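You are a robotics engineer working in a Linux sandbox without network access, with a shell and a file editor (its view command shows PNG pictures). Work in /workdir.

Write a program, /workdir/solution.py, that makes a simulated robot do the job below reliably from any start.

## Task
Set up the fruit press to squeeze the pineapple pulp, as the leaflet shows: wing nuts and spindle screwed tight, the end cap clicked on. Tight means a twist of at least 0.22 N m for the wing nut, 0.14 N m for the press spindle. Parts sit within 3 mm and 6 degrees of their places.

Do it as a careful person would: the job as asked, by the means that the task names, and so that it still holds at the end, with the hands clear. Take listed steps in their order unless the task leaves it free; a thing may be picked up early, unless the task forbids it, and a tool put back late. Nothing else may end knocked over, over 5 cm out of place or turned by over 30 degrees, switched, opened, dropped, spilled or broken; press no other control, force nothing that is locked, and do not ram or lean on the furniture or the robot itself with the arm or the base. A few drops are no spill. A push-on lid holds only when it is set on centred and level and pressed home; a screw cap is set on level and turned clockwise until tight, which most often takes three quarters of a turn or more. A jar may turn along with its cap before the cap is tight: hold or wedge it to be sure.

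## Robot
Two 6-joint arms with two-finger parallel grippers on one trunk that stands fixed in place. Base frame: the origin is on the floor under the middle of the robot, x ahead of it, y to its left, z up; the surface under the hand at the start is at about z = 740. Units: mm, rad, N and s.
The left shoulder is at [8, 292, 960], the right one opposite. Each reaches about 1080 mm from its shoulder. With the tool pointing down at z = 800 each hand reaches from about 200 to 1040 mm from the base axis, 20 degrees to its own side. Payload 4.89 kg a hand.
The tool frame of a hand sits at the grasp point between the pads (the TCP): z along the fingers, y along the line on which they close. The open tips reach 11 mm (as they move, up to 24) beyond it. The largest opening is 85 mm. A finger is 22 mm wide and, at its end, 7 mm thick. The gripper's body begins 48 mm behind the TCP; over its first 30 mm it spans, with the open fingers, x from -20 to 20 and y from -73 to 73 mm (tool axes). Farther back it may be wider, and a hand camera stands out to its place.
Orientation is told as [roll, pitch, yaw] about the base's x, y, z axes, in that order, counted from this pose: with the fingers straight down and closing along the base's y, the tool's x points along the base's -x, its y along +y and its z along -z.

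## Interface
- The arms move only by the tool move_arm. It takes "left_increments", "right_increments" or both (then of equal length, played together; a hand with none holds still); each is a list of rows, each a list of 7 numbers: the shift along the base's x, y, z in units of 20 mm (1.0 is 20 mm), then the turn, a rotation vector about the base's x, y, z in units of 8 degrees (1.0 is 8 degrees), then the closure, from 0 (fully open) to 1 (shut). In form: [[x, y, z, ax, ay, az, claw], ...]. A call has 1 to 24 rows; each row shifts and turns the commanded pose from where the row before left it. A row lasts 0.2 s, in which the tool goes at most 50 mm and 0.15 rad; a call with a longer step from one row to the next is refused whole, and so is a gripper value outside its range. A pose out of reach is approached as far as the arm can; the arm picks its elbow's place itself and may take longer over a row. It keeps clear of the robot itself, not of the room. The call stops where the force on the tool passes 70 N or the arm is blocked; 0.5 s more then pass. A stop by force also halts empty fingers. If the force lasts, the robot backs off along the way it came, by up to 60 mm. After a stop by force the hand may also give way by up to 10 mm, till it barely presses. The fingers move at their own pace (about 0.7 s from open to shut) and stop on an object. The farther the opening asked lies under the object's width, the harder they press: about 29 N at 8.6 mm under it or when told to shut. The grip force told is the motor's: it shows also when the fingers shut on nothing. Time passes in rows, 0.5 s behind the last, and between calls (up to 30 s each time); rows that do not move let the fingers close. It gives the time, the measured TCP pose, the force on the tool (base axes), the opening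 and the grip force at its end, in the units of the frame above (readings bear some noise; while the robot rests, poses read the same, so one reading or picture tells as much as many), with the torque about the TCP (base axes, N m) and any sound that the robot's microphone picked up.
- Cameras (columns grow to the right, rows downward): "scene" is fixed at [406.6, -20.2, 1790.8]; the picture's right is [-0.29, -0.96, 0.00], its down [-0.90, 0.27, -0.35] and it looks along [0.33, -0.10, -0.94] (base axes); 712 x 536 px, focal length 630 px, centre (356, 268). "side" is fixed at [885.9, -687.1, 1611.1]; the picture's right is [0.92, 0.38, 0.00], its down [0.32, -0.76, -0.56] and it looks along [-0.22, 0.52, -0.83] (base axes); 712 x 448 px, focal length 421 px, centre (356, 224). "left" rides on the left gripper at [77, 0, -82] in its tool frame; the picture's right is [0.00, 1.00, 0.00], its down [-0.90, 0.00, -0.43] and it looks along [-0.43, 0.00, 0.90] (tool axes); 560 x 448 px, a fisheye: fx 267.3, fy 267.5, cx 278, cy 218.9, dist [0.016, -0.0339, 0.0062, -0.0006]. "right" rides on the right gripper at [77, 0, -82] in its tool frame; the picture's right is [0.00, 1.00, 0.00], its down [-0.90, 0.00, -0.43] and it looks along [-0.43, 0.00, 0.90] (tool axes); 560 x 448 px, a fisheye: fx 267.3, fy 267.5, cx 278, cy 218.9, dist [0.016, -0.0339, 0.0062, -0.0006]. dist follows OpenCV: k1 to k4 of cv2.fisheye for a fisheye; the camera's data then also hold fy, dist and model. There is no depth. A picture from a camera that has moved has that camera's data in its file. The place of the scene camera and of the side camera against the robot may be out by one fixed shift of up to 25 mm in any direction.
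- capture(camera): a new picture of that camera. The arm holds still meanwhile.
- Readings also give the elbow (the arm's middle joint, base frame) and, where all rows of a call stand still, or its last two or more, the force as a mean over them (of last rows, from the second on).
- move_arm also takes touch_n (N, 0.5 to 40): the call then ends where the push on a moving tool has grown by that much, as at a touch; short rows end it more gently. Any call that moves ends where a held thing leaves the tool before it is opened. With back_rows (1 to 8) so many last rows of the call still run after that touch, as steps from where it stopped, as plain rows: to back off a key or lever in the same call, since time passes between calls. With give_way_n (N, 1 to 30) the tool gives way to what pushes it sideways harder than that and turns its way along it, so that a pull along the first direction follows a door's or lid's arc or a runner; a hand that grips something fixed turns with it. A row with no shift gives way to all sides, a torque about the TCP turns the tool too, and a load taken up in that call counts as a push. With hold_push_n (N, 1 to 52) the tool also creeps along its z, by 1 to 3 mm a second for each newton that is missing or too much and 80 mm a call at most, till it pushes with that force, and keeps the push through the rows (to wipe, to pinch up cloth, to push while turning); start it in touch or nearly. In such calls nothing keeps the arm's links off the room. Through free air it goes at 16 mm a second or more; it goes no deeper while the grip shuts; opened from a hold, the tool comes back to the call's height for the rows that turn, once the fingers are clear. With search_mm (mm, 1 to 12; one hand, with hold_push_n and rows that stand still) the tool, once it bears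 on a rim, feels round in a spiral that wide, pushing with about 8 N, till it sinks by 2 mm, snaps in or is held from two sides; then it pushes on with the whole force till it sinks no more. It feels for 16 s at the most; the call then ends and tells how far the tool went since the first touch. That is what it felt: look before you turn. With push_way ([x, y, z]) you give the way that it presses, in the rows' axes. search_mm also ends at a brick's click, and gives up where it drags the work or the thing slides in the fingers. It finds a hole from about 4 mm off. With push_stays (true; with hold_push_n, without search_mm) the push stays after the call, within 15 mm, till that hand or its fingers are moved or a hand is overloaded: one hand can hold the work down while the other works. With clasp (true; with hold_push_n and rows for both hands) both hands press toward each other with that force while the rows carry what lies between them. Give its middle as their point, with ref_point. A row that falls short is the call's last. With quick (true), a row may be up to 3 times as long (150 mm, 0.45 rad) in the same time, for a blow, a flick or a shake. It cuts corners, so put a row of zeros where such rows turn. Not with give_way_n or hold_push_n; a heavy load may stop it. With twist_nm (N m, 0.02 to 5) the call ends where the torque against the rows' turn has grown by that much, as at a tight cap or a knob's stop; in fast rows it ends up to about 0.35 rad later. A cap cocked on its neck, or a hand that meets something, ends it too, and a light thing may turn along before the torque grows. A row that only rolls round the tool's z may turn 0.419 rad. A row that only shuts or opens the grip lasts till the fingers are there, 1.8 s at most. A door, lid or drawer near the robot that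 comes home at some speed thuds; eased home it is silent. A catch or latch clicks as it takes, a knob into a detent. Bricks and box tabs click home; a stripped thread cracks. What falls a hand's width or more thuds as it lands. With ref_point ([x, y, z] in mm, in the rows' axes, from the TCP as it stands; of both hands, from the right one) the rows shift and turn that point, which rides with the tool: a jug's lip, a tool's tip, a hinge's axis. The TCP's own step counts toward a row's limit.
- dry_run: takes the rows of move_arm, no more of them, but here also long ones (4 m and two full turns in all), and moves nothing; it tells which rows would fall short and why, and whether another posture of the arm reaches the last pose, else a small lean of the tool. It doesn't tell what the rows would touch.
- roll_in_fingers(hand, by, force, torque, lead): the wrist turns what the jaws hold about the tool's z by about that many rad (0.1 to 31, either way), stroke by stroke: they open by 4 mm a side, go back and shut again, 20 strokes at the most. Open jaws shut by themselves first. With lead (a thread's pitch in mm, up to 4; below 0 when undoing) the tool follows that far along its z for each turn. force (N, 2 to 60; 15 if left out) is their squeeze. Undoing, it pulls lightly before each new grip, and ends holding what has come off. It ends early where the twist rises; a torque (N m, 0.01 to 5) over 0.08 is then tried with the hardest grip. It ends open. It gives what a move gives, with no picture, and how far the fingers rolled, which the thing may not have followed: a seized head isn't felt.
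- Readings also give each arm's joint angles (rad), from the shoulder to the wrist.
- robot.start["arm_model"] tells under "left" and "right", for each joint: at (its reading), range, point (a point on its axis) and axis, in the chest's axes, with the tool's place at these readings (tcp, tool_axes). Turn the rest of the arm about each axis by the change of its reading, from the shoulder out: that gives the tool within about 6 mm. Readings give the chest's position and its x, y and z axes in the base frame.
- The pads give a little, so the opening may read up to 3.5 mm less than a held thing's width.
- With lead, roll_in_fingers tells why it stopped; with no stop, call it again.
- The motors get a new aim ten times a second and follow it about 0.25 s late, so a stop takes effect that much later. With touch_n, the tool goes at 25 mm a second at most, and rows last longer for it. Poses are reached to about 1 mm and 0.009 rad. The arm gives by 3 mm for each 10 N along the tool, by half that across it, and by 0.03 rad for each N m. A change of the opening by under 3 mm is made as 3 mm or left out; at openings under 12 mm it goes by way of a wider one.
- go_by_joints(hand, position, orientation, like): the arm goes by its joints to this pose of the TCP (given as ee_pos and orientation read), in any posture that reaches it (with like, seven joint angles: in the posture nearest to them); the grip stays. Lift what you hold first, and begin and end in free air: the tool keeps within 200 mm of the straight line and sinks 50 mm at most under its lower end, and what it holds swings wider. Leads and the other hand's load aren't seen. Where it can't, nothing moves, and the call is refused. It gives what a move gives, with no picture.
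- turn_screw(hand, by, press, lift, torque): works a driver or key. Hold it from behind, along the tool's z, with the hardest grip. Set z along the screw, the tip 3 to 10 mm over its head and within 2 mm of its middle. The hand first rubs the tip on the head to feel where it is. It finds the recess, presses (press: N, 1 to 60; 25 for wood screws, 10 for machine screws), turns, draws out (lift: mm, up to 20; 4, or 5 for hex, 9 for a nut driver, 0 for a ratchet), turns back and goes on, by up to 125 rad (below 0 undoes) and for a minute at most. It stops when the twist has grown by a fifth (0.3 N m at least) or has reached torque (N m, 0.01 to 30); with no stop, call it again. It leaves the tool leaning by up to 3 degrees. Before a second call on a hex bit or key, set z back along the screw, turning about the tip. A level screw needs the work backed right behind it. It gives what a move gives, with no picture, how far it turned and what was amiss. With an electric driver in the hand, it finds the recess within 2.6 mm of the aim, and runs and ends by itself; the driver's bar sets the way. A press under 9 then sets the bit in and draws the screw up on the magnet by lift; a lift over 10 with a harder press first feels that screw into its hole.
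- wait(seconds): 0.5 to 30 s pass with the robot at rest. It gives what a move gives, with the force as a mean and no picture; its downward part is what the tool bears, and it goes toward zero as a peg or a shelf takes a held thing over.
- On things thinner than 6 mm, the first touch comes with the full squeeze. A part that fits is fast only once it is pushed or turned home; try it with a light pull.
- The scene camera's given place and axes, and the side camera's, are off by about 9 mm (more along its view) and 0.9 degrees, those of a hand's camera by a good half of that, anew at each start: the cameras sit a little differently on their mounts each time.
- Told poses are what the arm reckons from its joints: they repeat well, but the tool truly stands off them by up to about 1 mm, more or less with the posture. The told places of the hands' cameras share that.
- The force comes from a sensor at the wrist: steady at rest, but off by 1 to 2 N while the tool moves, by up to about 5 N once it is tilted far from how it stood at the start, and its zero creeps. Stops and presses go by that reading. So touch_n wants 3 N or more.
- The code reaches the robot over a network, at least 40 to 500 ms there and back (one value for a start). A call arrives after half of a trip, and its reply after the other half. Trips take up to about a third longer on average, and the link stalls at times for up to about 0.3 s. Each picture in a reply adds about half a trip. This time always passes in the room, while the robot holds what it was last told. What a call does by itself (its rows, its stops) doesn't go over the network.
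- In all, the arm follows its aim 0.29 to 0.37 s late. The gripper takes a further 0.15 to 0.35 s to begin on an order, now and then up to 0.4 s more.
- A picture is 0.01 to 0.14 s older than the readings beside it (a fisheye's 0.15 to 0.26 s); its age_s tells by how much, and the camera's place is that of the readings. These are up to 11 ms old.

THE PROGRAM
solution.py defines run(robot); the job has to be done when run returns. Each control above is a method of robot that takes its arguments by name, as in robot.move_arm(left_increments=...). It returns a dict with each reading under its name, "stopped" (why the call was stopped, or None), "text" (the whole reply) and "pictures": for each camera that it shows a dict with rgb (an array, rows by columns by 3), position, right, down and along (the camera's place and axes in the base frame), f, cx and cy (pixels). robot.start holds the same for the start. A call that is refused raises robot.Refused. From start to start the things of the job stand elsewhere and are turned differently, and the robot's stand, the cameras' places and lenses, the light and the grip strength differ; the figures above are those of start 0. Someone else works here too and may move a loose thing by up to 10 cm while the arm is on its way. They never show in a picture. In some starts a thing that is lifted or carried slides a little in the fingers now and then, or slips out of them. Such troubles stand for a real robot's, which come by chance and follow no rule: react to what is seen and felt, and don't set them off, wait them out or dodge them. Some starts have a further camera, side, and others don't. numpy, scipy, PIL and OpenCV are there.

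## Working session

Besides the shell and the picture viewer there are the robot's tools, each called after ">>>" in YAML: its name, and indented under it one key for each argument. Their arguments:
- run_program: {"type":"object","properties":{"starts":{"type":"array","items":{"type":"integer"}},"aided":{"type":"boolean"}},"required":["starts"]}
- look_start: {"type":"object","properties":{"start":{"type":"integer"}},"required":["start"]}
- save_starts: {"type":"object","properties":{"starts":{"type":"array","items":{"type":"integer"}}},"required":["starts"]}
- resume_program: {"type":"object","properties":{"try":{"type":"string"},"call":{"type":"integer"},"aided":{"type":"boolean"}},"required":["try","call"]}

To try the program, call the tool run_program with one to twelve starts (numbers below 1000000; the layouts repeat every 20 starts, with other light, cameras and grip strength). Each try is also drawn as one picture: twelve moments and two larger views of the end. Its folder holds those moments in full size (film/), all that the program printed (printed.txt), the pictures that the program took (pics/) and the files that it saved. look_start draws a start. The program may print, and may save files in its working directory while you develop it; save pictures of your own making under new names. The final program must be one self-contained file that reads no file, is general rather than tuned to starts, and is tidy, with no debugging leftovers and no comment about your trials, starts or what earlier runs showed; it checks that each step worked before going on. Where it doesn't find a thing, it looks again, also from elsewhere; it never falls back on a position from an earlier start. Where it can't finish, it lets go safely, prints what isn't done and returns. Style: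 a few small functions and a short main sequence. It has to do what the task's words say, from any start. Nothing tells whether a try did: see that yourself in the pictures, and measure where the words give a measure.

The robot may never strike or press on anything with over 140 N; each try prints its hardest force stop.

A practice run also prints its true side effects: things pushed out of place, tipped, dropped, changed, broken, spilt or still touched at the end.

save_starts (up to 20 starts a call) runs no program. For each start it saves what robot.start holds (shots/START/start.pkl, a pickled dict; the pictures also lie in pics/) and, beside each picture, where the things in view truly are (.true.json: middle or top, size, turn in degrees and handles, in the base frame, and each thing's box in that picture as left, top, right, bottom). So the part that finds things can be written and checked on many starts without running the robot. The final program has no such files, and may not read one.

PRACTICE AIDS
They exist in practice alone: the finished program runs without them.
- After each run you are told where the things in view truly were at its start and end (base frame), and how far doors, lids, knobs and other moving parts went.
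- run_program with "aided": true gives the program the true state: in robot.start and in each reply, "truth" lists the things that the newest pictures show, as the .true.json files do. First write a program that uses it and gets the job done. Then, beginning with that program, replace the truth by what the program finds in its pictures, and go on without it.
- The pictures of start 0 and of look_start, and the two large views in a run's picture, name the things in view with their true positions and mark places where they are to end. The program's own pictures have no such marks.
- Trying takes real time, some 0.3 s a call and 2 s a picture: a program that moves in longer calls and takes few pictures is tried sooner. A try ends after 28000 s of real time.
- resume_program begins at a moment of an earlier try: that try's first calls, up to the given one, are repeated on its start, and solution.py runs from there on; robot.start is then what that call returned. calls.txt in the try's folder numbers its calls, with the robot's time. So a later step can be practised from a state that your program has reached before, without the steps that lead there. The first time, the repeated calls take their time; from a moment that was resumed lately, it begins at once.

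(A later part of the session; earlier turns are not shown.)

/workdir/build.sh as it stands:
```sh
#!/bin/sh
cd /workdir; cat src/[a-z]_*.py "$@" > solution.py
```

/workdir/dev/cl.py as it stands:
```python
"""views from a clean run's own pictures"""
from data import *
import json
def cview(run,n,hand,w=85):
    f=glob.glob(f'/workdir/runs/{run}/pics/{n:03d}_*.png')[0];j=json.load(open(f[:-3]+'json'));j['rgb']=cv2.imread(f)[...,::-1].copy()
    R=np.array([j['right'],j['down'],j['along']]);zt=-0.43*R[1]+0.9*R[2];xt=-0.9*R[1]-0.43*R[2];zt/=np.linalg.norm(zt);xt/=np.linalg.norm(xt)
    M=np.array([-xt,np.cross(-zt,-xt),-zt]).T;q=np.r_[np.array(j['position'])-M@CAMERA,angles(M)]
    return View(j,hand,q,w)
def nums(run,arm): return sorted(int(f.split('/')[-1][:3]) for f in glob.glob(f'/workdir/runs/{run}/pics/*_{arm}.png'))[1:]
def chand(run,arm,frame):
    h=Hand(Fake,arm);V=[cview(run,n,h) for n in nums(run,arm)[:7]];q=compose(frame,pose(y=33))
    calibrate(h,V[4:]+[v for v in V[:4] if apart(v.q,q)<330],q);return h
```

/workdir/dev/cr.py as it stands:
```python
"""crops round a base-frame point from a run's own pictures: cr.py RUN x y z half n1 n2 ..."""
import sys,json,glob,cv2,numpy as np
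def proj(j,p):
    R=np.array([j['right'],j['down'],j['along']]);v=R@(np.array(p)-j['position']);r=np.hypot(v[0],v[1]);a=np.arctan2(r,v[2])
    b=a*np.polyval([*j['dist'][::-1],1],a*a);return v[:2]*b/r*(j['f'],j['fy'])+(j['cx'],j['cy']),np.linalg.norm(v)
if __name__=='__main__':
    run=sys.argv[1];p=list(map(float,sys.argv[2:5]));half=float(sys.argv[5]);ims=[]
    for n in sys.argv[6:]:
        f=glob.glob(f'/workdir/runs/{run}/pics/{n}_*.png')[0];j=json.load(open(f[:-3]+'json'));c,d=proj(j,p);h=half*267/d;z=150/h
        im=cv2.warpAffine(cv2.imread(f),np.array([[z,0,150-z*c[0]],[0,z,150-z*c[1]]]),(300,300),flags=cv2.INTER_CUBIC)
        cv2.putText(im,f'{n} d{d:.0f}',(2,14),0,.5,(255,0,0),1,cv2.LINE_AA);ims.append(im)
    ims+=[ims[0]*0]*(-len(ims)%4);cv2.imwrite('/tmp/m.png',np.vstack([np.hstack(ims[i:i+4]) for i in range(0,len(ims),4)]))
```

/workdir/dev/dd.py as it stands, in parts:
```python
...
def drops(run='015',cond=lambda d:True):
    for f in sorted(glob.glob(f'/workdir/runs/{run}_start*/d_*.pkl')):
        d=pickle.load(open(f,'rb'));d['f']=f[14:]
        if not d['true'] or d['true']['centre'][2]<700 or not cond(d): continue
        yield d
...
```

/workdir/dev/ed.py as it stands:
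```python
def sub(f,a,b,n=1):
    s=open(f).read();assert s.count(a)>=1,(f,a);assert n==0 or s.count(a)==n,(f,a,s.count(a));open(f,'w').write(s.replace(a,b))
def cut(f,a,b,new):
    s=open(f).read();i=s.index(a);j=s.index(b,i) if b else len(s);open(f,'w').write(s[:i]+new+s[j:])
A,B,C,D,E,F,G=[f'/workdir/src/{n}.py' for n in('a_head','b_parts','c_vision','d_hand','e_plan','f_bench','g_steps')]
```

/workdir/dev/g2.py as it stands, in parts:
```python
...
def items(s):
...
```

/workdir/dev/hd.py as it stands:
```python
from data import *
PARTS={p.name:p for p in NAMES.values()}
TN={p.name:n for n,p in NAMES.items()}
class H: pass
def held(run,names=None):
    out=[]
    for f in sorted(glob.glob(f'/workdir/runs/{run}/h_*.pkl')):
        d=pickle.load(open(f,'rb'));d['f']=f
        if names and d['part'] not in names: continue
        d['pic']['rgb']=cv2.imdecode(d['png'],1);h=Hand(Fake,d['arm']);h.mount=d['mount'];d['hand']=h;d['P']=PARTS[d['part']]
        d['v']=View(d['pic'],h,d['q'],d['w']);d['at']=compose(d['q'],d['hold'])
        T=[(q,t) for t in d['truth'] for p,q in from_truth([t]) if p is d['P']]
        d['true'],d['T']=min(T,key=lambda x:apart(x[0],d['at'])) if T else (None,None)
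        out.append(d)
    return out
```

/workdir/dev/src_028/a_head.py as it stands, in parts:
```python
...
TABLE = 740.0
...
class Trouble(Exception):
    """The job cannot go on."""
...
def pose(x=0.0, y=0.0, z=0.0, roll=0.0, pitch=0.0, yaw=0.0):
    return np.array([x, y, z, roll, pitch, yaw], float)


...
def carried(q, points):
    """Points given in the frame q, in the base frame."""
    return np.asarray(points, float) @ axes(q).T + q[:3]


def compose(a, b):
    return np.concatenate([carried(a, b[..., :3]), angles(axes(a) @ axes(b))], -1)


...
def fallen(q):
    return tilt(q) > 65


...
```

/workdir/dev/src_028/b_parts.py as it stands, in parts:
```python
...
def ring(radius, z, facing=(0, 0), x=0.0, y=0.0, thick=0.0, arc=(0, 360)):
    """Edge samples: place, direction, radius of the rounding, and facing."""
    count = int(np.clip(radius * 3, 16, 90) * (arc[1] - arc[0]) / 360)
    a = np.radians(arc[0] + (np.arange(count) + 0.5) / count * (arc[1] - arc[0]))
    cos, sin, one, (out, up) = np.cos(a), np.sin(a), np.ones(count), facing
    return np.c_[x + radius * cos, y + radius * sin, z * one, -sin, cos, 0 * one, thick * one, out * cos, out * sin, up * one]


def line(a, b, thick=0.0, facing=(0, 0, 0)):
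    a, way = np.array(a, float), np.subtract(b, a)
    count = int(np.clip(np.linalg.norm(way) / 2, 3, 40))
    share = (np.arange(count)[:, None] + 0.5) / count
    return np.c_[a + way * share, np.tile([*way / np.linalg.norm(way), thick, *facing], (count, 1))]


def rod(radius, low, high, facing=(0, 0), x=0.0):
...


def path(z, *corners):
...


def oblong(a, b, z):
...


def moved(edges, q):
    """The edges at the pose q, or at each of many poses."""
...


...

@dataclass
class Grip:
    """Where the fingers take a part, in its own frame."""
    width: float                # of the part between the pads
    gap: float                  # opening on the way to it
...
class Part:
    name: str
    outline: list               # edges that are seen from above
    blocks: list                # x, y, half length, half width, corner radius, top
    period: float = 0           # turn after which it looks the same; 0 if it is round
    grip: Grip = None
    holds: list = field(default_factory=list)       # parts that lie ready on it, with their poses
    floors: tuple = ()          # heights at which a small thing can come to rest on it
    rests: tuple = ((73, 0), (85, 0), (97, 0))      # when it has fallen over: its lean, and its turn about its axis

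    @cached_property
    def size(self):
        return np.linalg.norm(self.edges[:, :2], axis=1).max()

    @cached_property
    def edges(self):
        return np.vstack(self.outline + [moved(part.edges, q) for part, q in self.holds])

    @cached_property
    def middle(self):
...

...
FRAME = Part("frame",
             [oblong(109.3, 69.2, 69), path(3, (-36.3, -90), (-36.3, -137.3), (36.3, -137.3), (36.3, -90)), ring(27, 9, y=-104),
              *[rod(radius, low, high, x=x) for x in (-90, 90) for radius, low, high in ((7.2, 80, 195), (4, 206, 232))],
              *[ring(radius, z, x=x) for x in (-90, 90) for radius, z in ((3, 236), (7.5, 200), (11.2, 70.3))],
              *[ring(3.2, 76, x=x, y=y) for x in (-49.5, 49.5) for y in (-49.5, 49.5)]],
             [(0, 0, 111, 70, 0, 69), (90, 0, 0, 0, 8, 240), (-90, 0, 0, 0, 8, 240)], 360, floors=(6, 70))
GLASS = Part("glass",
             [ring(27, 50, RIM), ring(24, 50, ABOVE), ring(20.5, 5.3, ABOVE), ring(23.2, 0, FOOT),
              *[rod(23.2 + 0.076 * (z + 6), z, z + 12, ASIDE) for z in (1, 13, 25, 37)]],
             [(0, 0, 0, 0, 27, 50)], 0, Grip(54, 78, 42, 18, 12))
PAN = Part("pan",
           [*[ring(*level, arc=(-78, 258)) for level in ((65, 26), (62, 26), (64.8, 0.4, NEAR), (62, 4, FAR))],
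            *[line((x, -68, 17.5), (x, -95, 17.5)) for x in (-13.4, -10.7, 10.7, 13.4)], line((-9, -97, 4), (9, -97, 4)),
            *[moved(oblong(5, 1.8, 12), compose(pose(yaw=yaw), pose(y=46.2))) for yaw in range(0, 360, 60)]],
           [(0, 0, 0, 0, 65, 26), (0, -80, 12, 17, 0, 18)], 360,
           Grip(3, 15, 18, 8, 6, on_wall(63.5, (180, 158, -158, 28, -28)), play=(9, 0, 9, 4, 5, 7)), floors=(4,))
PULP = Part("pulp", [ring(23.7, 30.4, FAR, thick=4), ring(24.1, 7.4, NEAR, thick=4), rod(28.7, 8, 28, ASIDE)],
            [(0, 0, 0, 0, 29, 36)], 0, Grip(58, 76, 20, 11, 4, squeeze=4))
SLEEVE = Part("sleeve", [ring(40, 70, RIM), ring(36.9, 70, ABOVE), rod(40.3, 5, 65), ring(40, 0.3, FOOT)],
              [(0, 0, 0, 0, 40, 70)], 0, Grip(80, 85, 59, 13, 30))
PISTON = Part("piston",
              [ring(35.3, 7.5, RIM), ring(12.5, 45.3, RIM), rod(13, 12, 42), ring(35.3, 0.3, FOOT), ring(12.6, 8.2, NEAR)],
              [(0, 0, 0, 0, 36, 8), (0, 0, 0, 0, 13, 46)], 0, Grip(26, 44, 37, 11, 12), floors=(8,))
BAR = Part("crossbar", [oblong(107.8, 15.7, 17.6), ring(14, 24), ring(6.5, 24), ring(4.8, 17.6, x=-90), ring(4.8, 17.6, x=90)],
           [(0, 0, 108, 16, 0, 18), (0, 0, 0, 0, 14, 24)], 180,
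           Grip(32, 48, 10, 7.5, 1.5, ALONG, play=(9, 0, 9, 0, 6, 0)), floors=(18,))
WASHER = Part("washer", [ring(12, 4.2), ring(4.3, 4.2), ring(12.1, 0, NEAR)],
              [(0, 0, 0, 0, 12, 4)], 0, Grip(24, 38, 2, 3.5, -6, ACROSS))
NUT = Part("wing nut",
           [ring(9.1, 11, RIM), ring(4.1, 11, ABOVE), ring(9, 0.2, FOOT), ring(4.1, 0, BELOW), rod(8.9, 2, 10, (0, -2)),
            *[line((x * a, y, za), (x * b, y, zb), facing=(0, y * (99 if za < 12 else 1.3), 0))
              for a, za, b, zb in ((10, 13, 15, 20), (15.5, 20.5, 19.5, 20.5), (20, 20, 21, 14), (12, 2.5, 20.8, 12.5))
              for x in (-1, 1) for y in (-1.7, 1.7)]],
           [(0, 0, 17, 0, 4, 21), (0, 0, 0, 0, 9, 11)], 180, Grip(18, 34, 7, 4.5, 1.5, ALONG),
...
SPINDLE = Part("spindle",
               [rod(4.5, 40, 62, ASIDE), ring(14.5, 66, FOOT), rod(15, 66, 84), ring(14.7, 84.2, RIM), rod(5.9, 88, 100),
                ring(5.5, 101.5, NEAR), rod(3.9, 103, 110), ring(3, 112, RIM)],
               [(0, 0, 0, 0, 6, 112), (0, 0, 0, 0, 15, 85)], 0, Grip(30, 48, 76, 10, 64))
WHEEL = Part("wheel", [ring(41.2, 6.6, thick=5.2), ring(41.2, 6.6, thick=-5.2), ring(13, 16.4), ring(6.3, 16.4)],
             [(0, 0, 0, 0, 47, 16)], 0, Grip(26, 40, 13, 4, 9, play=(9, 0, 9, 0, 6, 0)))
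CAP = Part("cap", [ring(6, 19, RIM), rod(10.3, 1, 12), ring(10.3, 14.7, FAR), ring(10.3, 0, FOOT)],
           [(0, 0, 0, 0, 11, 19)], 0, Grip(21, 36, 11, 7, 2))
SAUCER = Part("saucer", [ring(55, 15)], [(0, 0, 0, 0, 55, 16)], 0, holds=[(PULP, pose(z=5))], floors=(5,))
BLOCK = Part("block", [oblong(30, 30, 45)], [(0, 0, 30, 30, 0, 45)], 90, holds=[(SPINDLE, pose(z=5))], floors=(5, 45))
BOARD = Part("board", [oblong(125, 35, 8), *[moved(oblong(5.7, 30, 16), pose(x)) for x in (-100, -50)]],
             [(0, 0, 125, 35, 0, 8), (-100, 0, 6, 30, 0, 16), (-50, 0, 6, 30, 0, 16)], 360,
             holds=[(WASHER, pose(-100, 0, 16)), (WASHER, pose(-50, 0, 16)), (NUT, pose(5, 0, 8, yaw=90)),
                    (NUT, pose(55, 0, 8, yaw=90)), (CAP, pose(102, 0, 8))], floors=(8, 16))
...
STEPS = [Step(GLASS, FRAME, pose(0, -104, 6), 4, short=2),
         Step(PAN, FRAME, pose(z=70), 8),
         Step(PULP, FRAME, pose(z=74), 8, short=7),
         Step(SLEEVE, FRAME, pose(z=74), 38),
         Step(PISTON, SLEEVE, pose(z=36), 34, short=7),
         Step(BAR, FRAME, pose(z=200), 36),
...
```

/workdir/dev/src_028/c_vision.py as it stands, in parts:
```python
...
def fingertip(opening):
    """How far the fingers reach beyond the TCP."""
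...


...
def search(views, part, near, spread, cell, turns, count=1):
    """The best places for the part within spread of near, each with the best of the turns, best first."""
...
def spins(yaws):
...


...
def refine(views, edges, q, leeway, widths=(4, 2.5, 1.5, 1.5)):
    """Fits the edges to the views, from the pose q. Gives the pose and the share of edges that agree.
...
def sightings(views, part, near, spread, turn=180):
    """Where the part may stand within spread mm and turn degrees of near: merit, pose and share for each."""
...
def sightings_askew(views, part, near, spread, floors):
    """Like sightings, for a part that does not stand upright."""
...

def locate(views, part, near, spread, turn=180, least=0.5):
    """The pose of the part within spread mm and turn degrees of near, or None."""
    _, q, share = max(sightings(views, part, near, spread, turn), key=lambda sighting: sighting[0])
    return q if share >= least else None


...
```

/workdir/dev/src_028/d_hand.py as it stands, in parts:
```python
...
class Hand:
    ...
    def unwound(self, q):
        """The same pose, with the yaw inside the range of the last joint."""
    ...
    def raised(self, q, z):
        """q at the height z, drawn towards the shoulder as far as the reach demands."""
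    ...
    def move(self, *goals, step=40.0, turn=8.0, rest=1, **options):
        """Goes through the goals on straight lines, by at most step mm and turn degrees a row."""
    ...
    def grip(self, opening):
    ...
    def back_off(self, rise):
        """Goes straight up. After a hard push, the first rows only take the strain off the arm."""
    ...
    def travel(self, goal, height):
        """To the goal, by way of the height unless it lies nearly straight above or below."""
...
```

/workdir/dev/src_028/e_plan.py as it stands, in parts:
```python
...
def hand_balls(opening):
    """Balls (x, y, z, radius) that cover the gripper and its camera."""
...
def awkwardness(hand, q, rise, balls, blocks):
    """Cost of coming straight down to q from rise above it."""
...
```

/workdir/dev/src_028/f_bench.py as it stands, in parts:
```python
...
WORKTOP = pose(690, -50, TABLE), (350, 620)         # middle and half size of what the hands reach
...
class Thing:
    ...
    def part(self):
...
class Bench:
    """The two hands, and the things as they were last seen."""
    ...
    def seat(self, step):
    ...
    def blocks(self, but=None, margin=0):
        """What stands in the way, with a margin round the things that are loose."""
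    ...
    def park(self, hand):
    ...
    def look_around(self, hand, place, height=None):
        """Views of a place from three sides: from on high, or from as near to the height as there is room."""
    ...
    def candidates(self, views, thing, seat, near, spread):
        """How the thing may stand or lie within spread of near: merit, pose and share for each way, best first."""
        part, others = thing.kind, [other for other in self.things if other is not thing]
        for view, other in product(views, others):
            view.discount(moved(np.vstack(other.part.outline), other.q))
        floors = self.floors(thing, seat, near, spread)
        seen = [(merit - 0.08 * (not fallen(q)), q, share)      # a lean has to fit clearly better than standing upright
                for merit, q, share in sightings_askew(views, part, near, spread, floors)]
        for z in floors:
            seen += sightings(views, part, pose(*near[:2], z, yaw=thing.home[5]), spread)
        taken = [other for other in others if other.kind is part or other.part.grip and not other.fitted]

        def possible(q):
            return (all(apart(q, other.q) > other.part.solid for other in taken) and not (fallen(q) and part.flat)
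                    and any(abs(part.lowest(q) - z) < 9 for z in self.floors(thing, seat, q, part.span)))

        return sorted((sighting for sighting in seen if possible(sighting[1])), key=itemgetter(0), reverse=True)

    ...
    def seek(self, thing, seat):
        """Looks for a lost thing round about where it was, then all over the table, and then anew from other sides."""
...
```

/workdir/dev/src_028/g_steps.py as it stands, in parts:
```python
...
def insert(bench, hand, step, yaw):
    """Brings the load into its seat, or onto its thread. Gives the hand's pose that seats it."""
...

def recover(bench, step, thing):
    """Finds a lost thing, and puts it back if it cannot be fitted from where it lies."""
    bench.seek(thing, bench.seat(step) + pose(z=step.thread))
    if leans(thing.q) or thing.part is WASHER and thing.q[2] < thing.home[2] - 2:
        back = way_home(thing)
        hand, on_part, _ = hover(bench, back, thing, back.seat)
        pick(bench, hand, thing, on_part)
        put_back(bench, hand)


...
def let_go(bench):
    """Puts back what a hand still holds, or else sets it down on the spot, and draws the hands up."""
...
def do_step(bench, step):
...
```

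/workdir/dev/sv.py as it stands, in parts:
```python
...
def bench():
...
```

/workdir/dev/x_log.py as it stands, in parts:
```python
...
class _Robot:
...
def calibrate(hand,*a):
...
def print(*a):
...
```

View /workdir/runs/028_start134/film.png

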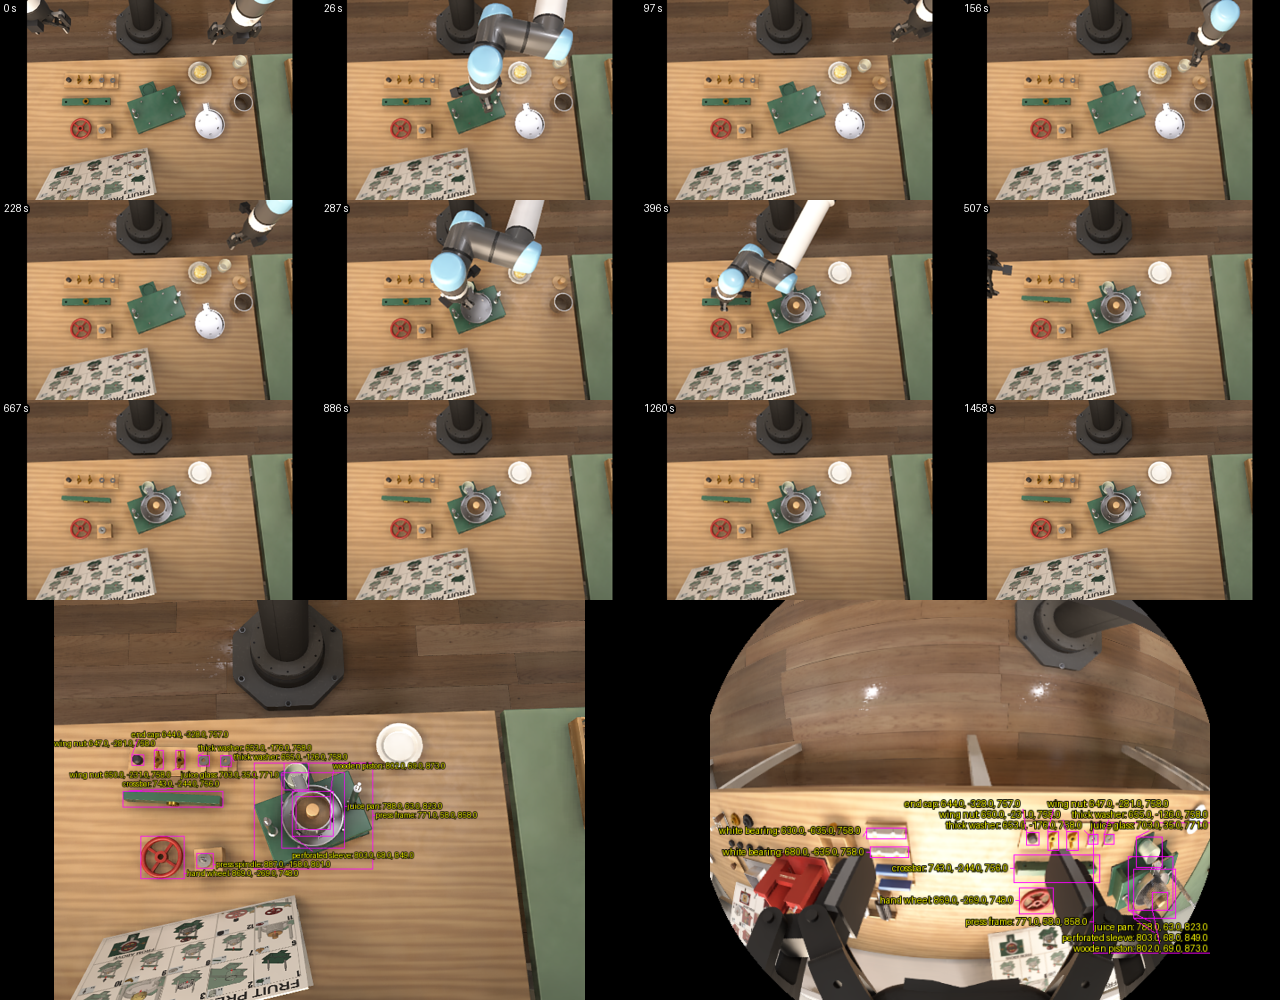

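View /workdir/runs/028_start139/film.png

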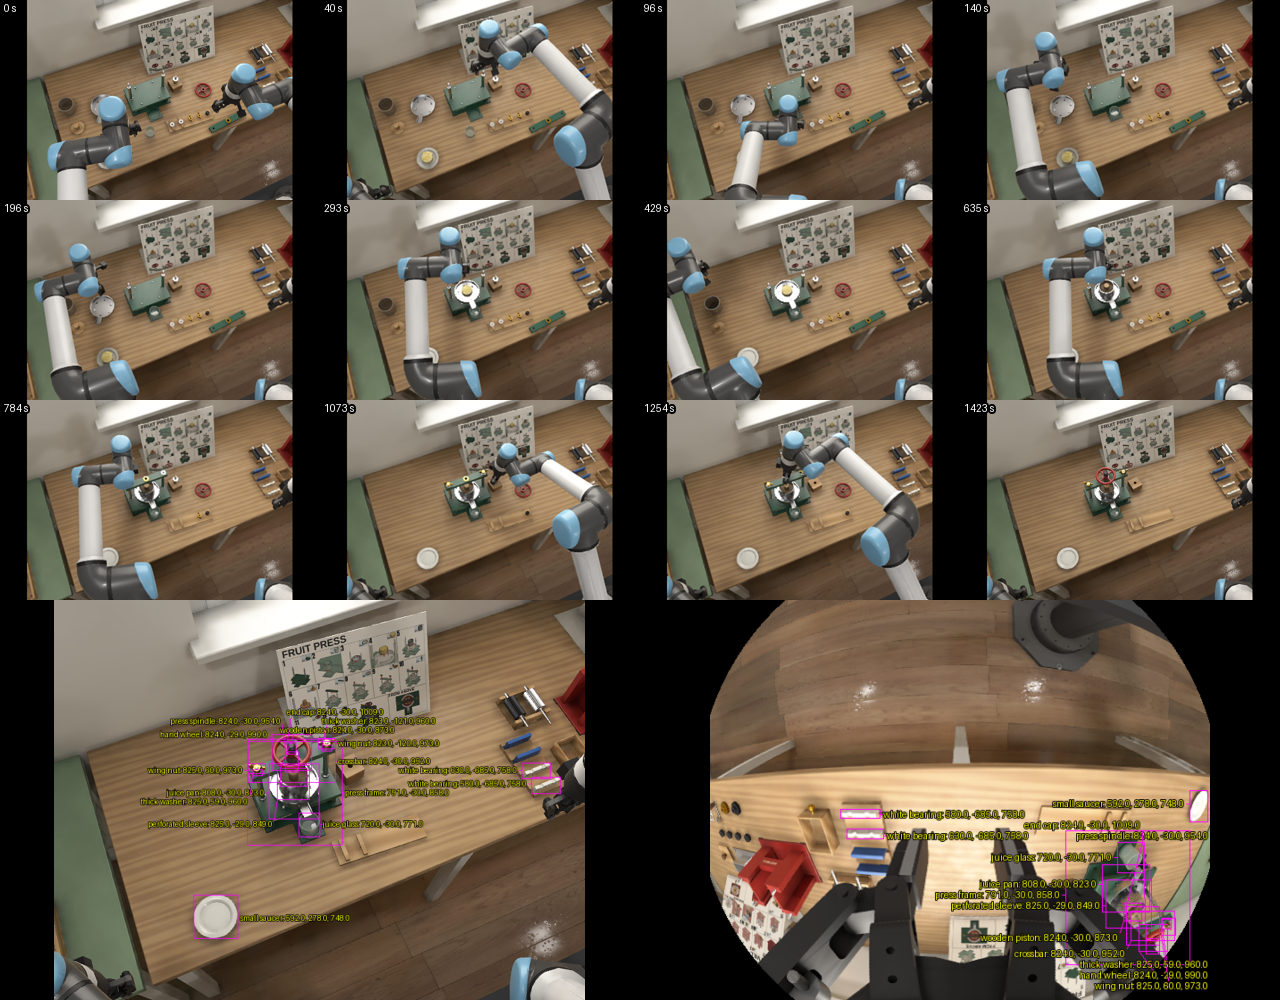

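```bash
cd /workdir; export OMP_NUM_THREADS=1; cat dev/dd.py | head -30; cat > /tmp/l.py <<'EOF'
import sys; sys.path.insert(0,'/workdir/dev')
from dd import *
from collections import defaultdict
R=defaultdict(list)
for d in drops():
    R[d['true']['name']].append(f"{d['true']['tilt']}@{d['true']['foot_top_z'][0]:.0f}")
for k,v in R.items(): print(k,*v)
EOF
cd dev; python3 /tmp/l.py; cd ..; grep -h "slipped\|not where\|missed\|met some" runs/01[3-9]_*/printed.txt runs/02[2358]_*/printed.txt | sed -e 's/^t[0-9.]* #[0-9]* //' | sort | uniq -c | sort -rn; cat dev/x_nut.py
```

```text
from hd import *
def drops(run='015',cond=lambda d:True):
    for f in sorted(glob.glob(f'/workdir/runs/{run}_start*/d_*.pkl')):
        d=pickle.load(open(f,'rb'));d['f']=f[14:]
        if not d['true'] or d['true']['centre'][2]<700 or not cond(d): continue
        yield d
def dviews(d,tag):
    out=[];things=[(PARTS.get(n) or {'saucer':SAUCER,'block':BLOCK}[n],q) for n,q,_ in d['things']]
    for o in d['views']:
        if o['tag']!=tag: continue
        h=Hand(Fake,o['arm']);h.mount=o['mount'];o['pic']['rgb']=cv2.imdecode(o['png'],1);v=View(o['pic'],h,o['q'],o['w']);v.blocks=obstacles(things);out.append(v)
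    d['T']=things
    return out
if __name__=='__main__':
    ims=[]
    for d in drops(cond=lambda d:d['true']['tilt']>8):
        V=dviews(d,'close') or dviews(d,'around');c=np.array(d['true']['centre']);r=max(d['true']['size'])/2+6
        E=np.c_[c+corners((-r,r),(-r,r),(0,))*.85,np.tile([1,0,0,0,0,0,0],(4,1))]
        ims.append(draw(V[0],E,200,dots=False,label=f"{d['f'][9:-4]} t{d['true']['tilt']}"))
    print(len(ims));ims+=[ims[0]*0]*(-len(ims)%7)
    cv2.imwrite('/tmp/m.png',np.vstack([np.hstack(ims[i:i+7]) for i in range(0,len(ims),7)]))
juice pan 0@740 0@740 0@740 0@740 5@739 0@740 0@740 0@740
pineapple pulp bundle 180@740 11@738 0@745 94@726 180@740 0@745 0@745 180@745
perforated sleeve 71@733 89@732 90@730 28@732 90@728 0@740 90@739 166@739
wooden piston 0@740 0@740 0@740 0@740 0@740 0@740 0@740 0@740
crossbar 0@740 0@740 173@734 0@740 0@740 0@740 90@810 0@740
thick washer 0@756 28@738 0@756 0@748 0@756 0@756 0@748 0@756 0@756 0@756 0@756 0@748 0@756 0@756 0@740 0@756
wing nut 0@748 43@731 0@740 125@742 0@748 127@741 0@748 90@741 0@748 0@748 125@734 0@748 125@742 0@748 0@740 0@748
press spindle 0@745 0@745 5@743 0@745 4@744 82@725 82@796 0@785
hand wheel 0@740 0@740 0@740 0@740 0@740 180@740 0@740 0@740
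end cap 0@810 0@748 0@748 0@748 0@748 0@748
juice glass 86@732 0@740 0@740 0@740
      9 Setback: the wing nut has slipped out of the fingers.
      6 Setback: the glass is not where it was.
      5 Setback: the sleeve has slipped out of the fingers.
      5 Setback: the pan has slipped out of the fingers.
      4 Setback: the wheel has slipped out of the fingers.
      4 Setback: the fingers missed the pan.
      4 Setback: the fingers met something on the way to the washer.
      3 Setback: the fingers missed the piston.
      2 Trying again: the pan has slipped out of the fingers.
      2 Setback: the piston is not where it was.
      2 Setback: the piston has slipped out of the fingers.
      2 Setback: the pan is not where it was.
      2 Setback: the fingers met something on the way to the crossbar.
      1 Trying again: the wing nut has slipped out of the fingers.
      1 Stopped: the fingers met something on the way to the pan. Not done: pan, pulp, sleeve, piston, crossbar, washer, washer, wing nut, wing nut, spindle, wheel, cap.
      1 Setback: the washer has slipped out of the fingers.
      1 Setback: the spindle has slipped out of the fingers.
      1 Setback: the sleeve is not where it was.
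      1 Setback: the pulp has slipped out of the fingers.
      1 Setback: the fingers missed the wing nut.
      1 Setback: the fingers missed the wheel.
      1 Setback: the fingers met something on the way to the wing nut.
      1 Setback: the fingers met something on the way to the pan.
      1 Setback: the crossbar is not where it was.
      1 Setback: the crossbar has slipped out of the fingers.
      1 Setback: the cap is not where it was.
      1 Setback: the cap has slipped out of the fingers.


# ================= development: lay nuts on their side on purpose, then recover them (practice only)
_SPOILER=replace(NUT,grip=Grip(42,54,13,5,1.5,ACROSS[:2]))
def _seat(s,step): return compose(s.first(FRAME,True).q,step.seat)
def _spoil(bench,thing,rng,roll):
    hand=bench.hands[1];blocks=bench.blocks(thing);balls=hand_balls(54);board=bench.first(BOARD,False);best=(1e9,)
    for _ in range(600):
        xy=thing.home[:2]+rng.normal(0,1,2)*(22,10);lean=rng.choice([48,54,60]);g=grasp(_SPOILER.grip,(0,0,rng.choice([90,-90])),rng.choice([1,-1])*lean)
        o=outside(obstacles([(BOARD,board.q)]),*xy)[0]
        if -14<o<14: continue
        q=compose(pose(*xy,0,roll*rng.choice([1,-1]),0,rng.uniform(0,360)),-NUT.middle);q[2]+=(748 if o<0 else 740)-NUT.lowest(q)+3
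        P=moved(NUT.edges,q)
        if outside(blocks[blocks[:,8]>749],P[:,:1],P[:,1:2]).min()<3 or tilt(compose(q,g))>63: continue
        a,b=hand.unwound(compose(thing.q,g)),hand.unwound(compose(q,g))
        cost=awkwardness(hand,a,45,balls,beside(blocks,thing.q))+awkwardness(hand,b,45,balls,blocks[blocks[:,8]>749])
        if cost<best[0]: best=cost,g,a,b
        if cost<70: break
    if best[0]>120: log('NOSPOT',best[0]);return False
    _,g,a,b=best;thing.kind=_SPOILER;hand.asked=54
    try:
        bench.travel(hand,hand.raised(a,a[2]+58));pick(bench,hand,thing,g)
        bench.travel(hand,hand.raised(b,b[2]+30));hand.move(b,step=4,touch_n=4);hand.release();hand.back_off(60)
    finally: let_go(bench);thing.kind=NUT;thing.lost=True
    return True
def _nuts(robot):
    Bench.seat=_seat;globals()['_drops']=1
    bench=Bench(robot);bench.survey();rng=np.random.default_rng(int(bench.things[0].q[0]*10));step=STEPS[8];hand=bench.hands[1]
    nuts=[t for t in bench.things if t.kind is NUT]
    for thing,roll in zip(nuts+nuts,(88,92,118,90)):
        out=None
        if thing.lost: continue
        try:
            if not _spoil(bench,thing,rng,roll): continue
        except Trouble as why: log('TROUBLE',why)
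        bench.look(hand);was=_true(NUT,thing.q);log('SPOILED wing nut',was);whys=[]
        for n in range(3):
            try:
                if thing.lost or leans(thing.q): recover(bench,step,thing)
                h,on_part,yaw=hover(bench,step,thing,bench.seat(step));pinpoint(bench,h,thing);out='ok'+_true(NUT,thing.q)[-6:];break
            except Trouble as why:
                whys.append(str(why)[:60]);log('WHY',why,_true(NUT,thing.q));let_go(bench)
                if not isinstance(why,Setback): break
        let_go(bench);log('RESULT',was[-7:],out,whys);builtins.print('RESULT',was[-7:],out,whys)
    for hand in bench.hands: bench.park(hand)
def run(robot):
    f=[t['centre'] for t in robot.start['truth'] if t['name']=='press frame'][0]
    full=any(apart(np.array(f),np.array(p))<4 for p in((796,41),(691,-135)))
    try: (_run if full else _nuts)(_Robot(robot))
    except Exception: log(traceback.format_exc());builtins.print(traceback.format_exc()[-600:])
    raise RuntimeError('practice harness, not a solution')
```

```bash
cd /workdir; ls runs/028_start134/pics | grep png | sed -e 's/.png//' | tr '\n' ' ' | cut -c1-1300; python3 dev/cr.py 028_start134 743 -244 756 130 $(ls runs/028_start134/pics | grep png | cut -c1-3 | awk '$1>=228 && $1<=275' | head -12 | tr '\n' ' ')
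```

```text
000_left 000_right 000_scene 000_side 003_left 006_left 008_left 011_left 014_left 016_left 019_left 023_right 025_right 028_right 030_right 033_right 035_right 038_right 042_left 049_left 051_left 054_left 061_left 068_left 074_left 078_left 082_left 086_left 091_left 093_left 096_left 100_left 103_left 106_left 108_left 113_left 116_left 118_left 122_left 126_left 128_left 130_left 135_left 138_left 140_left 144_left 148_left 150_left 152_left 157_left 160_left 162_left 166_left 169_left 172_left 174_left 179_left 181_left 184_left 188_left 197_right 199_right 201_right 206_right 209_right 213_right 218_right 221_right 224_right 229_right 232_right 236_right 241_right 244_right 247_right 252_left 254_left 256_left 258_left 261_right 263_right 265_right 267_right 272_left 275_left 278_left 284_right 287_right 290_right 297_left 301_left 305_left 312_right 316_right 319_right 323_right 325_right 327_right 331_right 335_right 338_right 343_right 347_right 350_right 355_right 360_right 364_right 368_right 371_right 375_right 378_left 380_left 382_left 384_left 387_right 389_right 391_right 393_right 398_left 401_left 404_left 409_left 414_left 418_left 424_right 428_right 432_right 438_right 442_right 446_right 
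```

```bash
cd /workdir; export OMP_NUM_THREADS=1; grep -n "flat\|rests" src/*.py | grep -v "flat = \|flat\[\|len(flat)"; cat > /tmp/e.py <<'EOF'
import sys; sys.path.insert(0,'/workdir/dev')
from ed import *
cut(B,'''    @cached_property
    def flat(self):''','''    @cached_property
    def solid(self):''','')
sub(B,"    rests: tuple = ((73, 0), (85, 0), (97, 0))      # when it has fallen over: its lean, and its turn about its axis",
      "    rests: tuple = ()           # ways to lie when it has fallen over: its lean, and its turn about its axis")
sub(B,'''

@dataclass
class Grip:''','''
ON_ITS_SIDE = ((73, 0), (85, 0), (97, 0))


@dataclass
class Grip:''')
EOF
cat > /tmp/f.py <<'EOF'
import sys; sys.path.insert(0,'/workdir/dev')
from sol import *
for p in (GLASS,PAN,PULP,SLEEVE,PISTON,BAR,WASHER,NUT,SPINDLE,WHEEL,CAP): print(p.name,p.flat,round(p.middle[2]/p.size,2))
EOF
python3 /tmp/f.py; cat dev/sol.py; python3 dev/cr.py 028_start134 743 -244 756 125 197 199 201 206 209 213 218 221
```

```text
src/b_parts.py:72:    rests: tuple = ((73, 0), (85, 0), (97, 0))      # when it has fallen over: its lean, and its turn about its axis
src/b_parts.py:91:    def flat(self):
src/b_parts.py:92:        """Too flat to lie on its side."""
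src/b_parts.py:145:           rests=((90, 18), (90, -18), (125, 0)))
src/c_vision.py:171:    spans = np.diag(leeway)[np.flatnonzero(leeway)]
src/c_vision.py:215:    lying = random.normal(random.choice(part.rests, count), (4, 3))
src/c_vision.py:220:    return np.split(poses, 8)[:4 if part.flat else 8]
src/f_bench.py:139:            return (all(apart(q, other.q) > other.part.solid for other in taken) and not (fallen(q) and part.flat)
glass False 0.93
pan True 0.13
pulp False 0.75
sleeve False 0.87
piston False 0.65
crossbar True 0.11
washer True 0.17
wing nut False 0.5
spindle False 3.81
wheel True 0.19
cap False 0.92
import glob
exec(''.join(open(f).read() for f in sorted(glob.glob('/workdir/src/[a-z]_*.py'))))
NAMES={'press frame':FRAME,'juice glass':GLASS,'juice pan':PAN,'perforated sleeve':SLEEVE,'pineapple pulp bundle':PULP,'wooden piston':PISTON,'crossbar':BAR,'thick washer':WASHER,'hand wheel':WHEEL,'wing nut':NUT,'press spindle':SPINDLE,'end cap':CAP,'parts board':BOARD}
def from_truth(T):
    out=[]
    for t in T:
        if t['name'] not in NAMES: continue
        p=NAMES[t['name']];q=pose(*t['centre'][:2],t['foot_top_z'][0],yaw=t['yaw'])
        if p is FRAME: q=compose(q,pose(y=33))
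        if p is PAN: q=compose(q,pose(y=16))
        out.append((p,q))
    return out
class Fake: start={}
```

View /tmp/m.png

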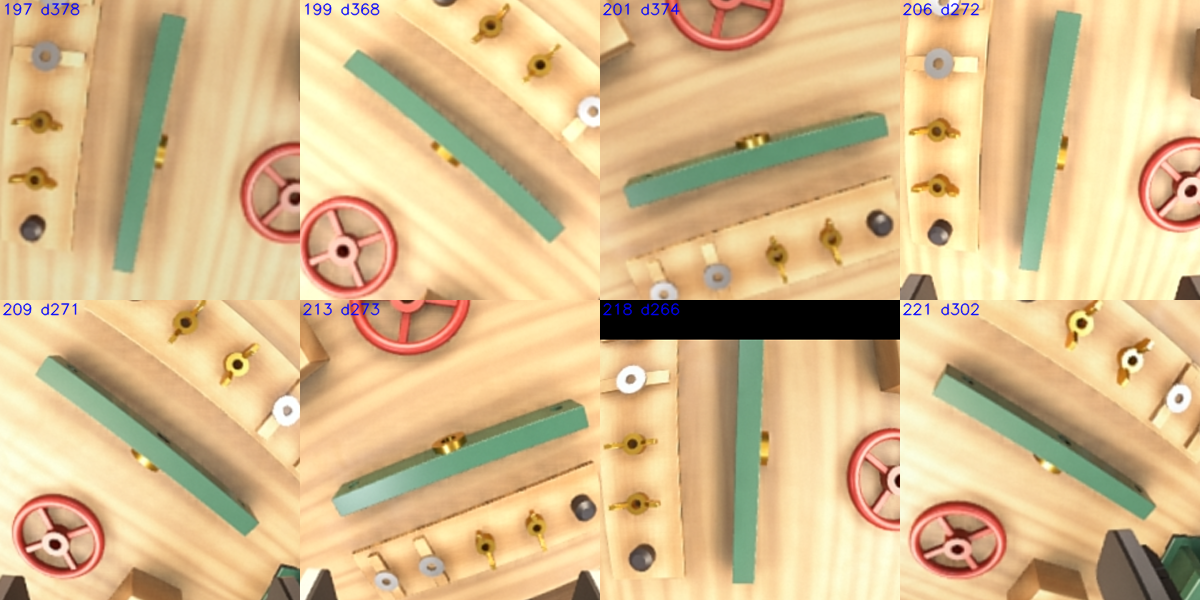

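```bash
cd /workdir; export OMP_NUM_THREADS=1; cat > /tmp/e.py <<'EOF'
import sys; sys.path.insert(0,'/workdir/dev')
from ed import *
sub(B,'''WASHER = Part("washer"''','''ON_EDGE = pose(0, 9, 16, roll=90)       # the pose of a crossbar that has fallen on its long edge
BAR_ON_EDGE = Part("crossbar",
                   [oblong(107.8, 8.8, 31.6), moved(np.vstack([ring(14, 24, arc=(0, 180)), rod(14, 18, 24)]), ON_EDGE),
                    *[line((-108, y, 0.4), (108, y, 0.4), facing=(0, 9 * y, 0)) for y in (-8.8, 8.8)]],
                   [(0, 0, 108, 9, 0, 32)], 360)
WASHER = Part("washer"''')
EOF
python3 /tmp/e.py; cat > dev/be.py <<'EOF'
from cl import *
import time
np.set_printoptions(suppress=True,precision=1)
run='028_start134';h=chand(run,'right',pose(771,58,740,yaw=-71));print(h.mount)
for ns,spread in(((197,199,201),140),((206,209,213),22),((206,209,213,197,199,201),22),((218,221,224),22),((229,232,236),22),((241,244,247),22),((261,263,265,267),WORKTOP[1]),((197,),140),((199,),140),((201,),140)):
    V=[cview(run,n,h) for n in ns];t=time.time();near=pose(749,-246,740) if np.max(spread)<200 else WORKTOP[0]
    S=sorted(sightings(V,BAR_ON_EDGE,near,spread),key=itemgetter(0),reverse=True);q=S[0][1]
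    o=refine(V,BAR_ON_EDGE.edges,q+pose(yaw=180),(3,3,0,0,0,3))[1]
    sc=[search(V,BAR_ON_EDGE,q,(4,4),1.4,spins(q[5]+d+np.arange(-2,3)))[0][0] for d in(0,180)]
    U=max(sightings(V,BAR,near,spread),key=itemgetter(0))
    print(ns,f'{S[0][0]:.2f}/{S[0][2]:.2f}',q[[0,1,5]],f'flipped share {o:.2f} search {sc[0]:.3f} {sc[1]:.3f} next {S[1][0]:.2f} upright {U[0]:.2f}/{U[2]:.2f} {time.time()-t:.0f}s')
# upright bar as a false on-edge
for ns in((23,25,28,30),(188,)):
    V=[cview(run,n,h) for n in ns if n!=188] or None
    if V:
        for P in(BAR,BAR_ON_EDGE): S=max(sightings(V,P,pose(749,-246,740),140),key=itemgetter(0));print('upright scene',f'{S[0]:.2f}/{S[2]:.2f}',S[1])
EOF
cd dev; python3 be.py
```

```text
[-1.1 -3.9  9.1 -0.4 -0.1 -0.5]
(197, 199, 201) 1.54/0.90 [ 738.5 -243.6   85. ] flipped share 0.80 search 0.666 0.629 next 1.09 upright 0.61/0.33 2s
(206, 209, 213) 1.54/0.91 [ 738.3 -243.8   84.9] flipped share 0.81 search 0.630 0.622 next -0.80 upright 0.43/0.20 1s
(206, 209, 213, 197, 199, 201) 1.57/0.90 [ 738.3 -243.8   84.9] flipped share 0.81 search 0.679 0.656 next -0.77 upright 0.48/0.22 2s
(218, 221, 224) 1.49/0.88 [ 738.3 -244.    84.9] flipped share 0.80 search 0.618 0.593 next -0.80 upright 0.43/0.20 1s
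(229, 232, 236) 1.37/0.82 [ 738.  -243.4  -95.1] flipped share 0.89 search 0.563 0.537 next -0.72 upright 0.51/0.26 1s
(241, 244, 247) 1.44/0.88 [ 738.1 -243.8   84.9] flipped share 0.79 search 0.575 0.558 next -0.78 upright 0.49/0.24 1s
(261, 263, 265, 267) 1.45/0.81 [ 738.3 -243.9   84.9] flipped share 0.74 search 0.628 0.610 next 1.10 upright 0.57/0.35 4s
(197,) 1.42/0.84 [ 738.4 -243.5  -95. ] flipped share 0.93 search 0.582 0.606 next 1.06 upright 0.65/0.42 1s
(199,) 1.56/0.93 [ 738.4 -243.8   85. ] flipped share 0.82 search 0.641 0.586 next 1.20 upright 0.68/0.43 1s
(201,) 1.19/0.74 [ 738.7 -243.5  -95. ] flipped share 0.82 search 0.441 0.447 next 0.97 upright 0.72/0.46 1s
upright scene 1.62/0.88 [ 748.2 -245.8  740.     0.     0.    88.7]
upright scene 0.94/0.42 [ 725.2 -247.2  740.     0.     0.   -90.2]
```

```bash
cd /workdir; export OMP_NUM_THREADS=1; cat > /tmp/e.py <<'EOF'
import sys; sys.path.insert(0,'/workdir/dev')
from ed import *
sub(C,'''def locate(views, part''','''def sightings_on_edge(views, near, spread):
    """Like sightings, for a crossbar on its long edge. Only the fine fit tells on which side its boss is."""
    merit, rough, share = max(sightings(views, BAR_ON_EDGE, pose(*near[:2], TABLE), spread), key=itemgetter(0))
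    fits = [refine(views, BAR_ON_EDGE.edges, rough + pose(yaw=flip), (3, 3, 0, 0, 0, 3)) for flip in (0, 180)]
    return [(merit - share + fine, compose(q, ON_EDGE), fine) for q, fine in fits]


def locate(views, part''')
sub(F,'''for merit, q, share in sightings_askew(views, part, near, spread, floors)]
''','''for merit, q, share in sightings_askew(views, part, near, spread, floors) if not (fallen(q) and part.flat)]
        if part is BAR:
            seen += sightings_on_edge(views, near, spread)
''')
sub(F," for other in taken) and not (fallen(q) and part.flat)"," for other in taken)")
sub(G,'''def recover(bench, step, thing):
    """Finds a lost thing, and puts it back if it cannot be fitted from where it lies."""
    bench.seek(thing, bench.seat(step) + pose(z=step.thread))
    if leans''','''def tip_back(bench, thing):
    """Pushes a crossbar that stands on its long edge back onto its foot, with the shut fingertips on its boss."""
    tips = carried(thing.q, ((0, 9, 44), (0, 9, 33), (0, 18, 4))) + (0, 0, fingertip(0))
    ways = [(hand, [hand.unwound(pose(*tip, yaw=thing.q[5] + turn)) for tip in tips])
            for hand, turn in product(bench.hands, range(0, 360, 90))]
    costs = [max(awkwardness(hand, q, 45, hand_balls(0), bench.blocks(thing)) for q in way) for hand, way in ways]
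    if min(costs) > 150:
        raise Trouble("the crossbar cannot be reached as it lies")
    hand, way = ways[np.argmin(costs)]
    hand.grip(0)
    bench.travel(hand, hand.raised(way[0], way[0][2] + 45))
    hand.move(*way, step=4, touch_n=12)
    hand.back_off(55)
    thing.q = compose(thing.q, pose(0, -16, -16, roll=-90))


def recover(bench, step, thing):
    """Finds a lost thing, and sets it up again if it cannot be fitted from where it lies."""
    bench.seek(thing, bench.seat(step) + pose(z=step.thread))
    if thing.part is BAR and fallen(thing.q):
        tip_back(bench, thing)
    elif leans''')
EOF
python3 /tmp/e.py; cat > dev/x_bar.py <<'EOF'


def run(robot):
    r=_Robot(robot);bench=Bench(r);globals()['_drops']=1
    for hand in bench.hands: hand.grip(85)
    let_go(bench)
    fq=compose(pose(771,58,740,yaw=-71),pose(y=33));B=pose(650,-226,740,yaw=-93);K=pose(887,-158,740,yaw=-88)
    bench.things=[Thing(FRAME,fq,True)]+[Thing(s.part,compose(fq,s.seat),True) for s in STEPS[:4]]+[Thing(PISTON,compose(fq,pose(z=110)),True)]
    bench.things+=[Thing(SAUCER,pose(630,279,740)),Thing(WHEEL,pose(869,-269,740)),Thing(BAR,pose(749,-246,740,yaw=-91),lost=True)]
    for part,q in((BOARD,B),(BLOCK,K)): bench.things+=[Thing(part,q)]+[Thing(h,compose(q,at)) for h,at in part.holds]
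    for hand in bench.hands:
        calibrate(hand,bench.look_around(hand,fq),fq)
    try: do_step(bench,STEPS[5])
    except Trouble as e: builtins.print(e)
    for hand in bench.hands: bench.park(hand)
    raise SystemError('harness end')
EOF
./build.sh dev/x_log.py dev/x_bar.py; sed -n 186,196p runs/028_start134/calls.txt
```

```text
186 512.8 s capture
187 517.9 s move_arm
188 523.2 s move_arm
189 523.3 s capture
190 528.5 s move_arm
191 533.8 s move_arm
192 533.8 s capture
193 558.5 s move_arm
194 561.2 s move_arm
195 566.7 s move_arm
196 566.8 s capture
```

>>> resume_program:
  try: "028_start134"
  call: 185
  aided: true

```text
start 134: the program crashed; ended at 1091 s after 163 calls; force stops 0; side effects: none; picture: runs/029_start134/film.png
truly, at the start (base frame, mm): press frame middle [771.0, 58.0, 858.0], turned -71.0 degrees; juice glass middle [592.0, 463.0, 765.0], turned -100.0 degrees; juice pan middle [857.0, 301.0, 753.0], turned -84.0 degrees; perforated sleeve middle [789.0, 446.0, 775.0], turned 162.0 degrees; pineapple pulp bundle middle [630.0, 278.0, 763.0], turned -91.0 degrees; wooden piston middle [682.0, 465.0, 763.0], turned -94.0 degrees; crossbar middle [749.0, -246.0, 752.0], turned -91.0 degrees; thick washer middle [655.0, -126.0, 758.0], turned -93.0 degrees; thick washer middle [653.0, -176.0, 758.0], turned -93.0 degrees; hand wheel middle [869.0, -269.0, 748.0], turned -125.0 degrees; wing nut middle [650.0, -231.0, 758.0], turned -3.0 degrees; wing nut middle [647.0, -281.0, 758.0], turned -3.0 degrees; press spindle middle [887.0, -158.0, 801.0], turned -88.0 degrees; end cap middle [644.0, -328.0, 757.0], turned -93.0 degrees; small saucer middle [630.0, 279.0, 748.0], turned -91.0 degrees; parts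 board middle [650.0, -226.0, 748.0], turned -93.0 degrees
truly, at the end (base frame, mm): press frame middle [771.0, 58.0, 858.0], turned -71.0 degrees; juice glass middle [703.0, 35.0, 771.0], turned -90.0 degrees; juice pan middle [788.0, 63.0, 823.0], turned -72.0 degrees; perforated sleeve middle [803.0, 68.0, 849.0], turned 135.0 degrees; pineapple pulp bundle middle [803.0, 69.0, 832.0], turned -103.0 degrees; wooden piston middle [802.0, 69.0, 873.0], turned -125.0 degrees; crossbar middle [681.0, -238.0, 760.0], turned -95.0 degrees; thick washer middle [647.0, -125.0, 758.0], turned -94.0 degrees; thick washer middle [643.0, -175.0, 758.0], turned -94.0 degrees; hand wheel middle [869.0, -269.0, 748.0], turned -125.0 degrees; wing nut middle [639.0, -230.0, 758.0], turned -4.0 degrees; wing nut middle [636.0, -280.0, 758.0], turned -4.0 degrees; press spindle middle [887.0, -158.0, 801.0], turned -88.0 degrees; end cap middle [633.0, -327.0, 757.0], turned -94.0 degrees; white bearing middle [630.0, -635.0, 758.0], turned -90.0 degrees; white bearing middle [680.0, -635.0, 758.0], turned -90.0 degrees
t669.0 #48 Setback: the crossbar is not where it was.
t785.6 #79 Setback: the crossbar is not where it was.
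t893.7 #109 Setback: the crossbar is not where it was.
t1002.4 #139 Setback: the crossbar is not where it was.
the crossbar cannot be reached as it lies
Traceback (most recent call last):
  File "solution.py", line 1427, in run
    raise SystemError('harness end')
SystemError: harness end
```

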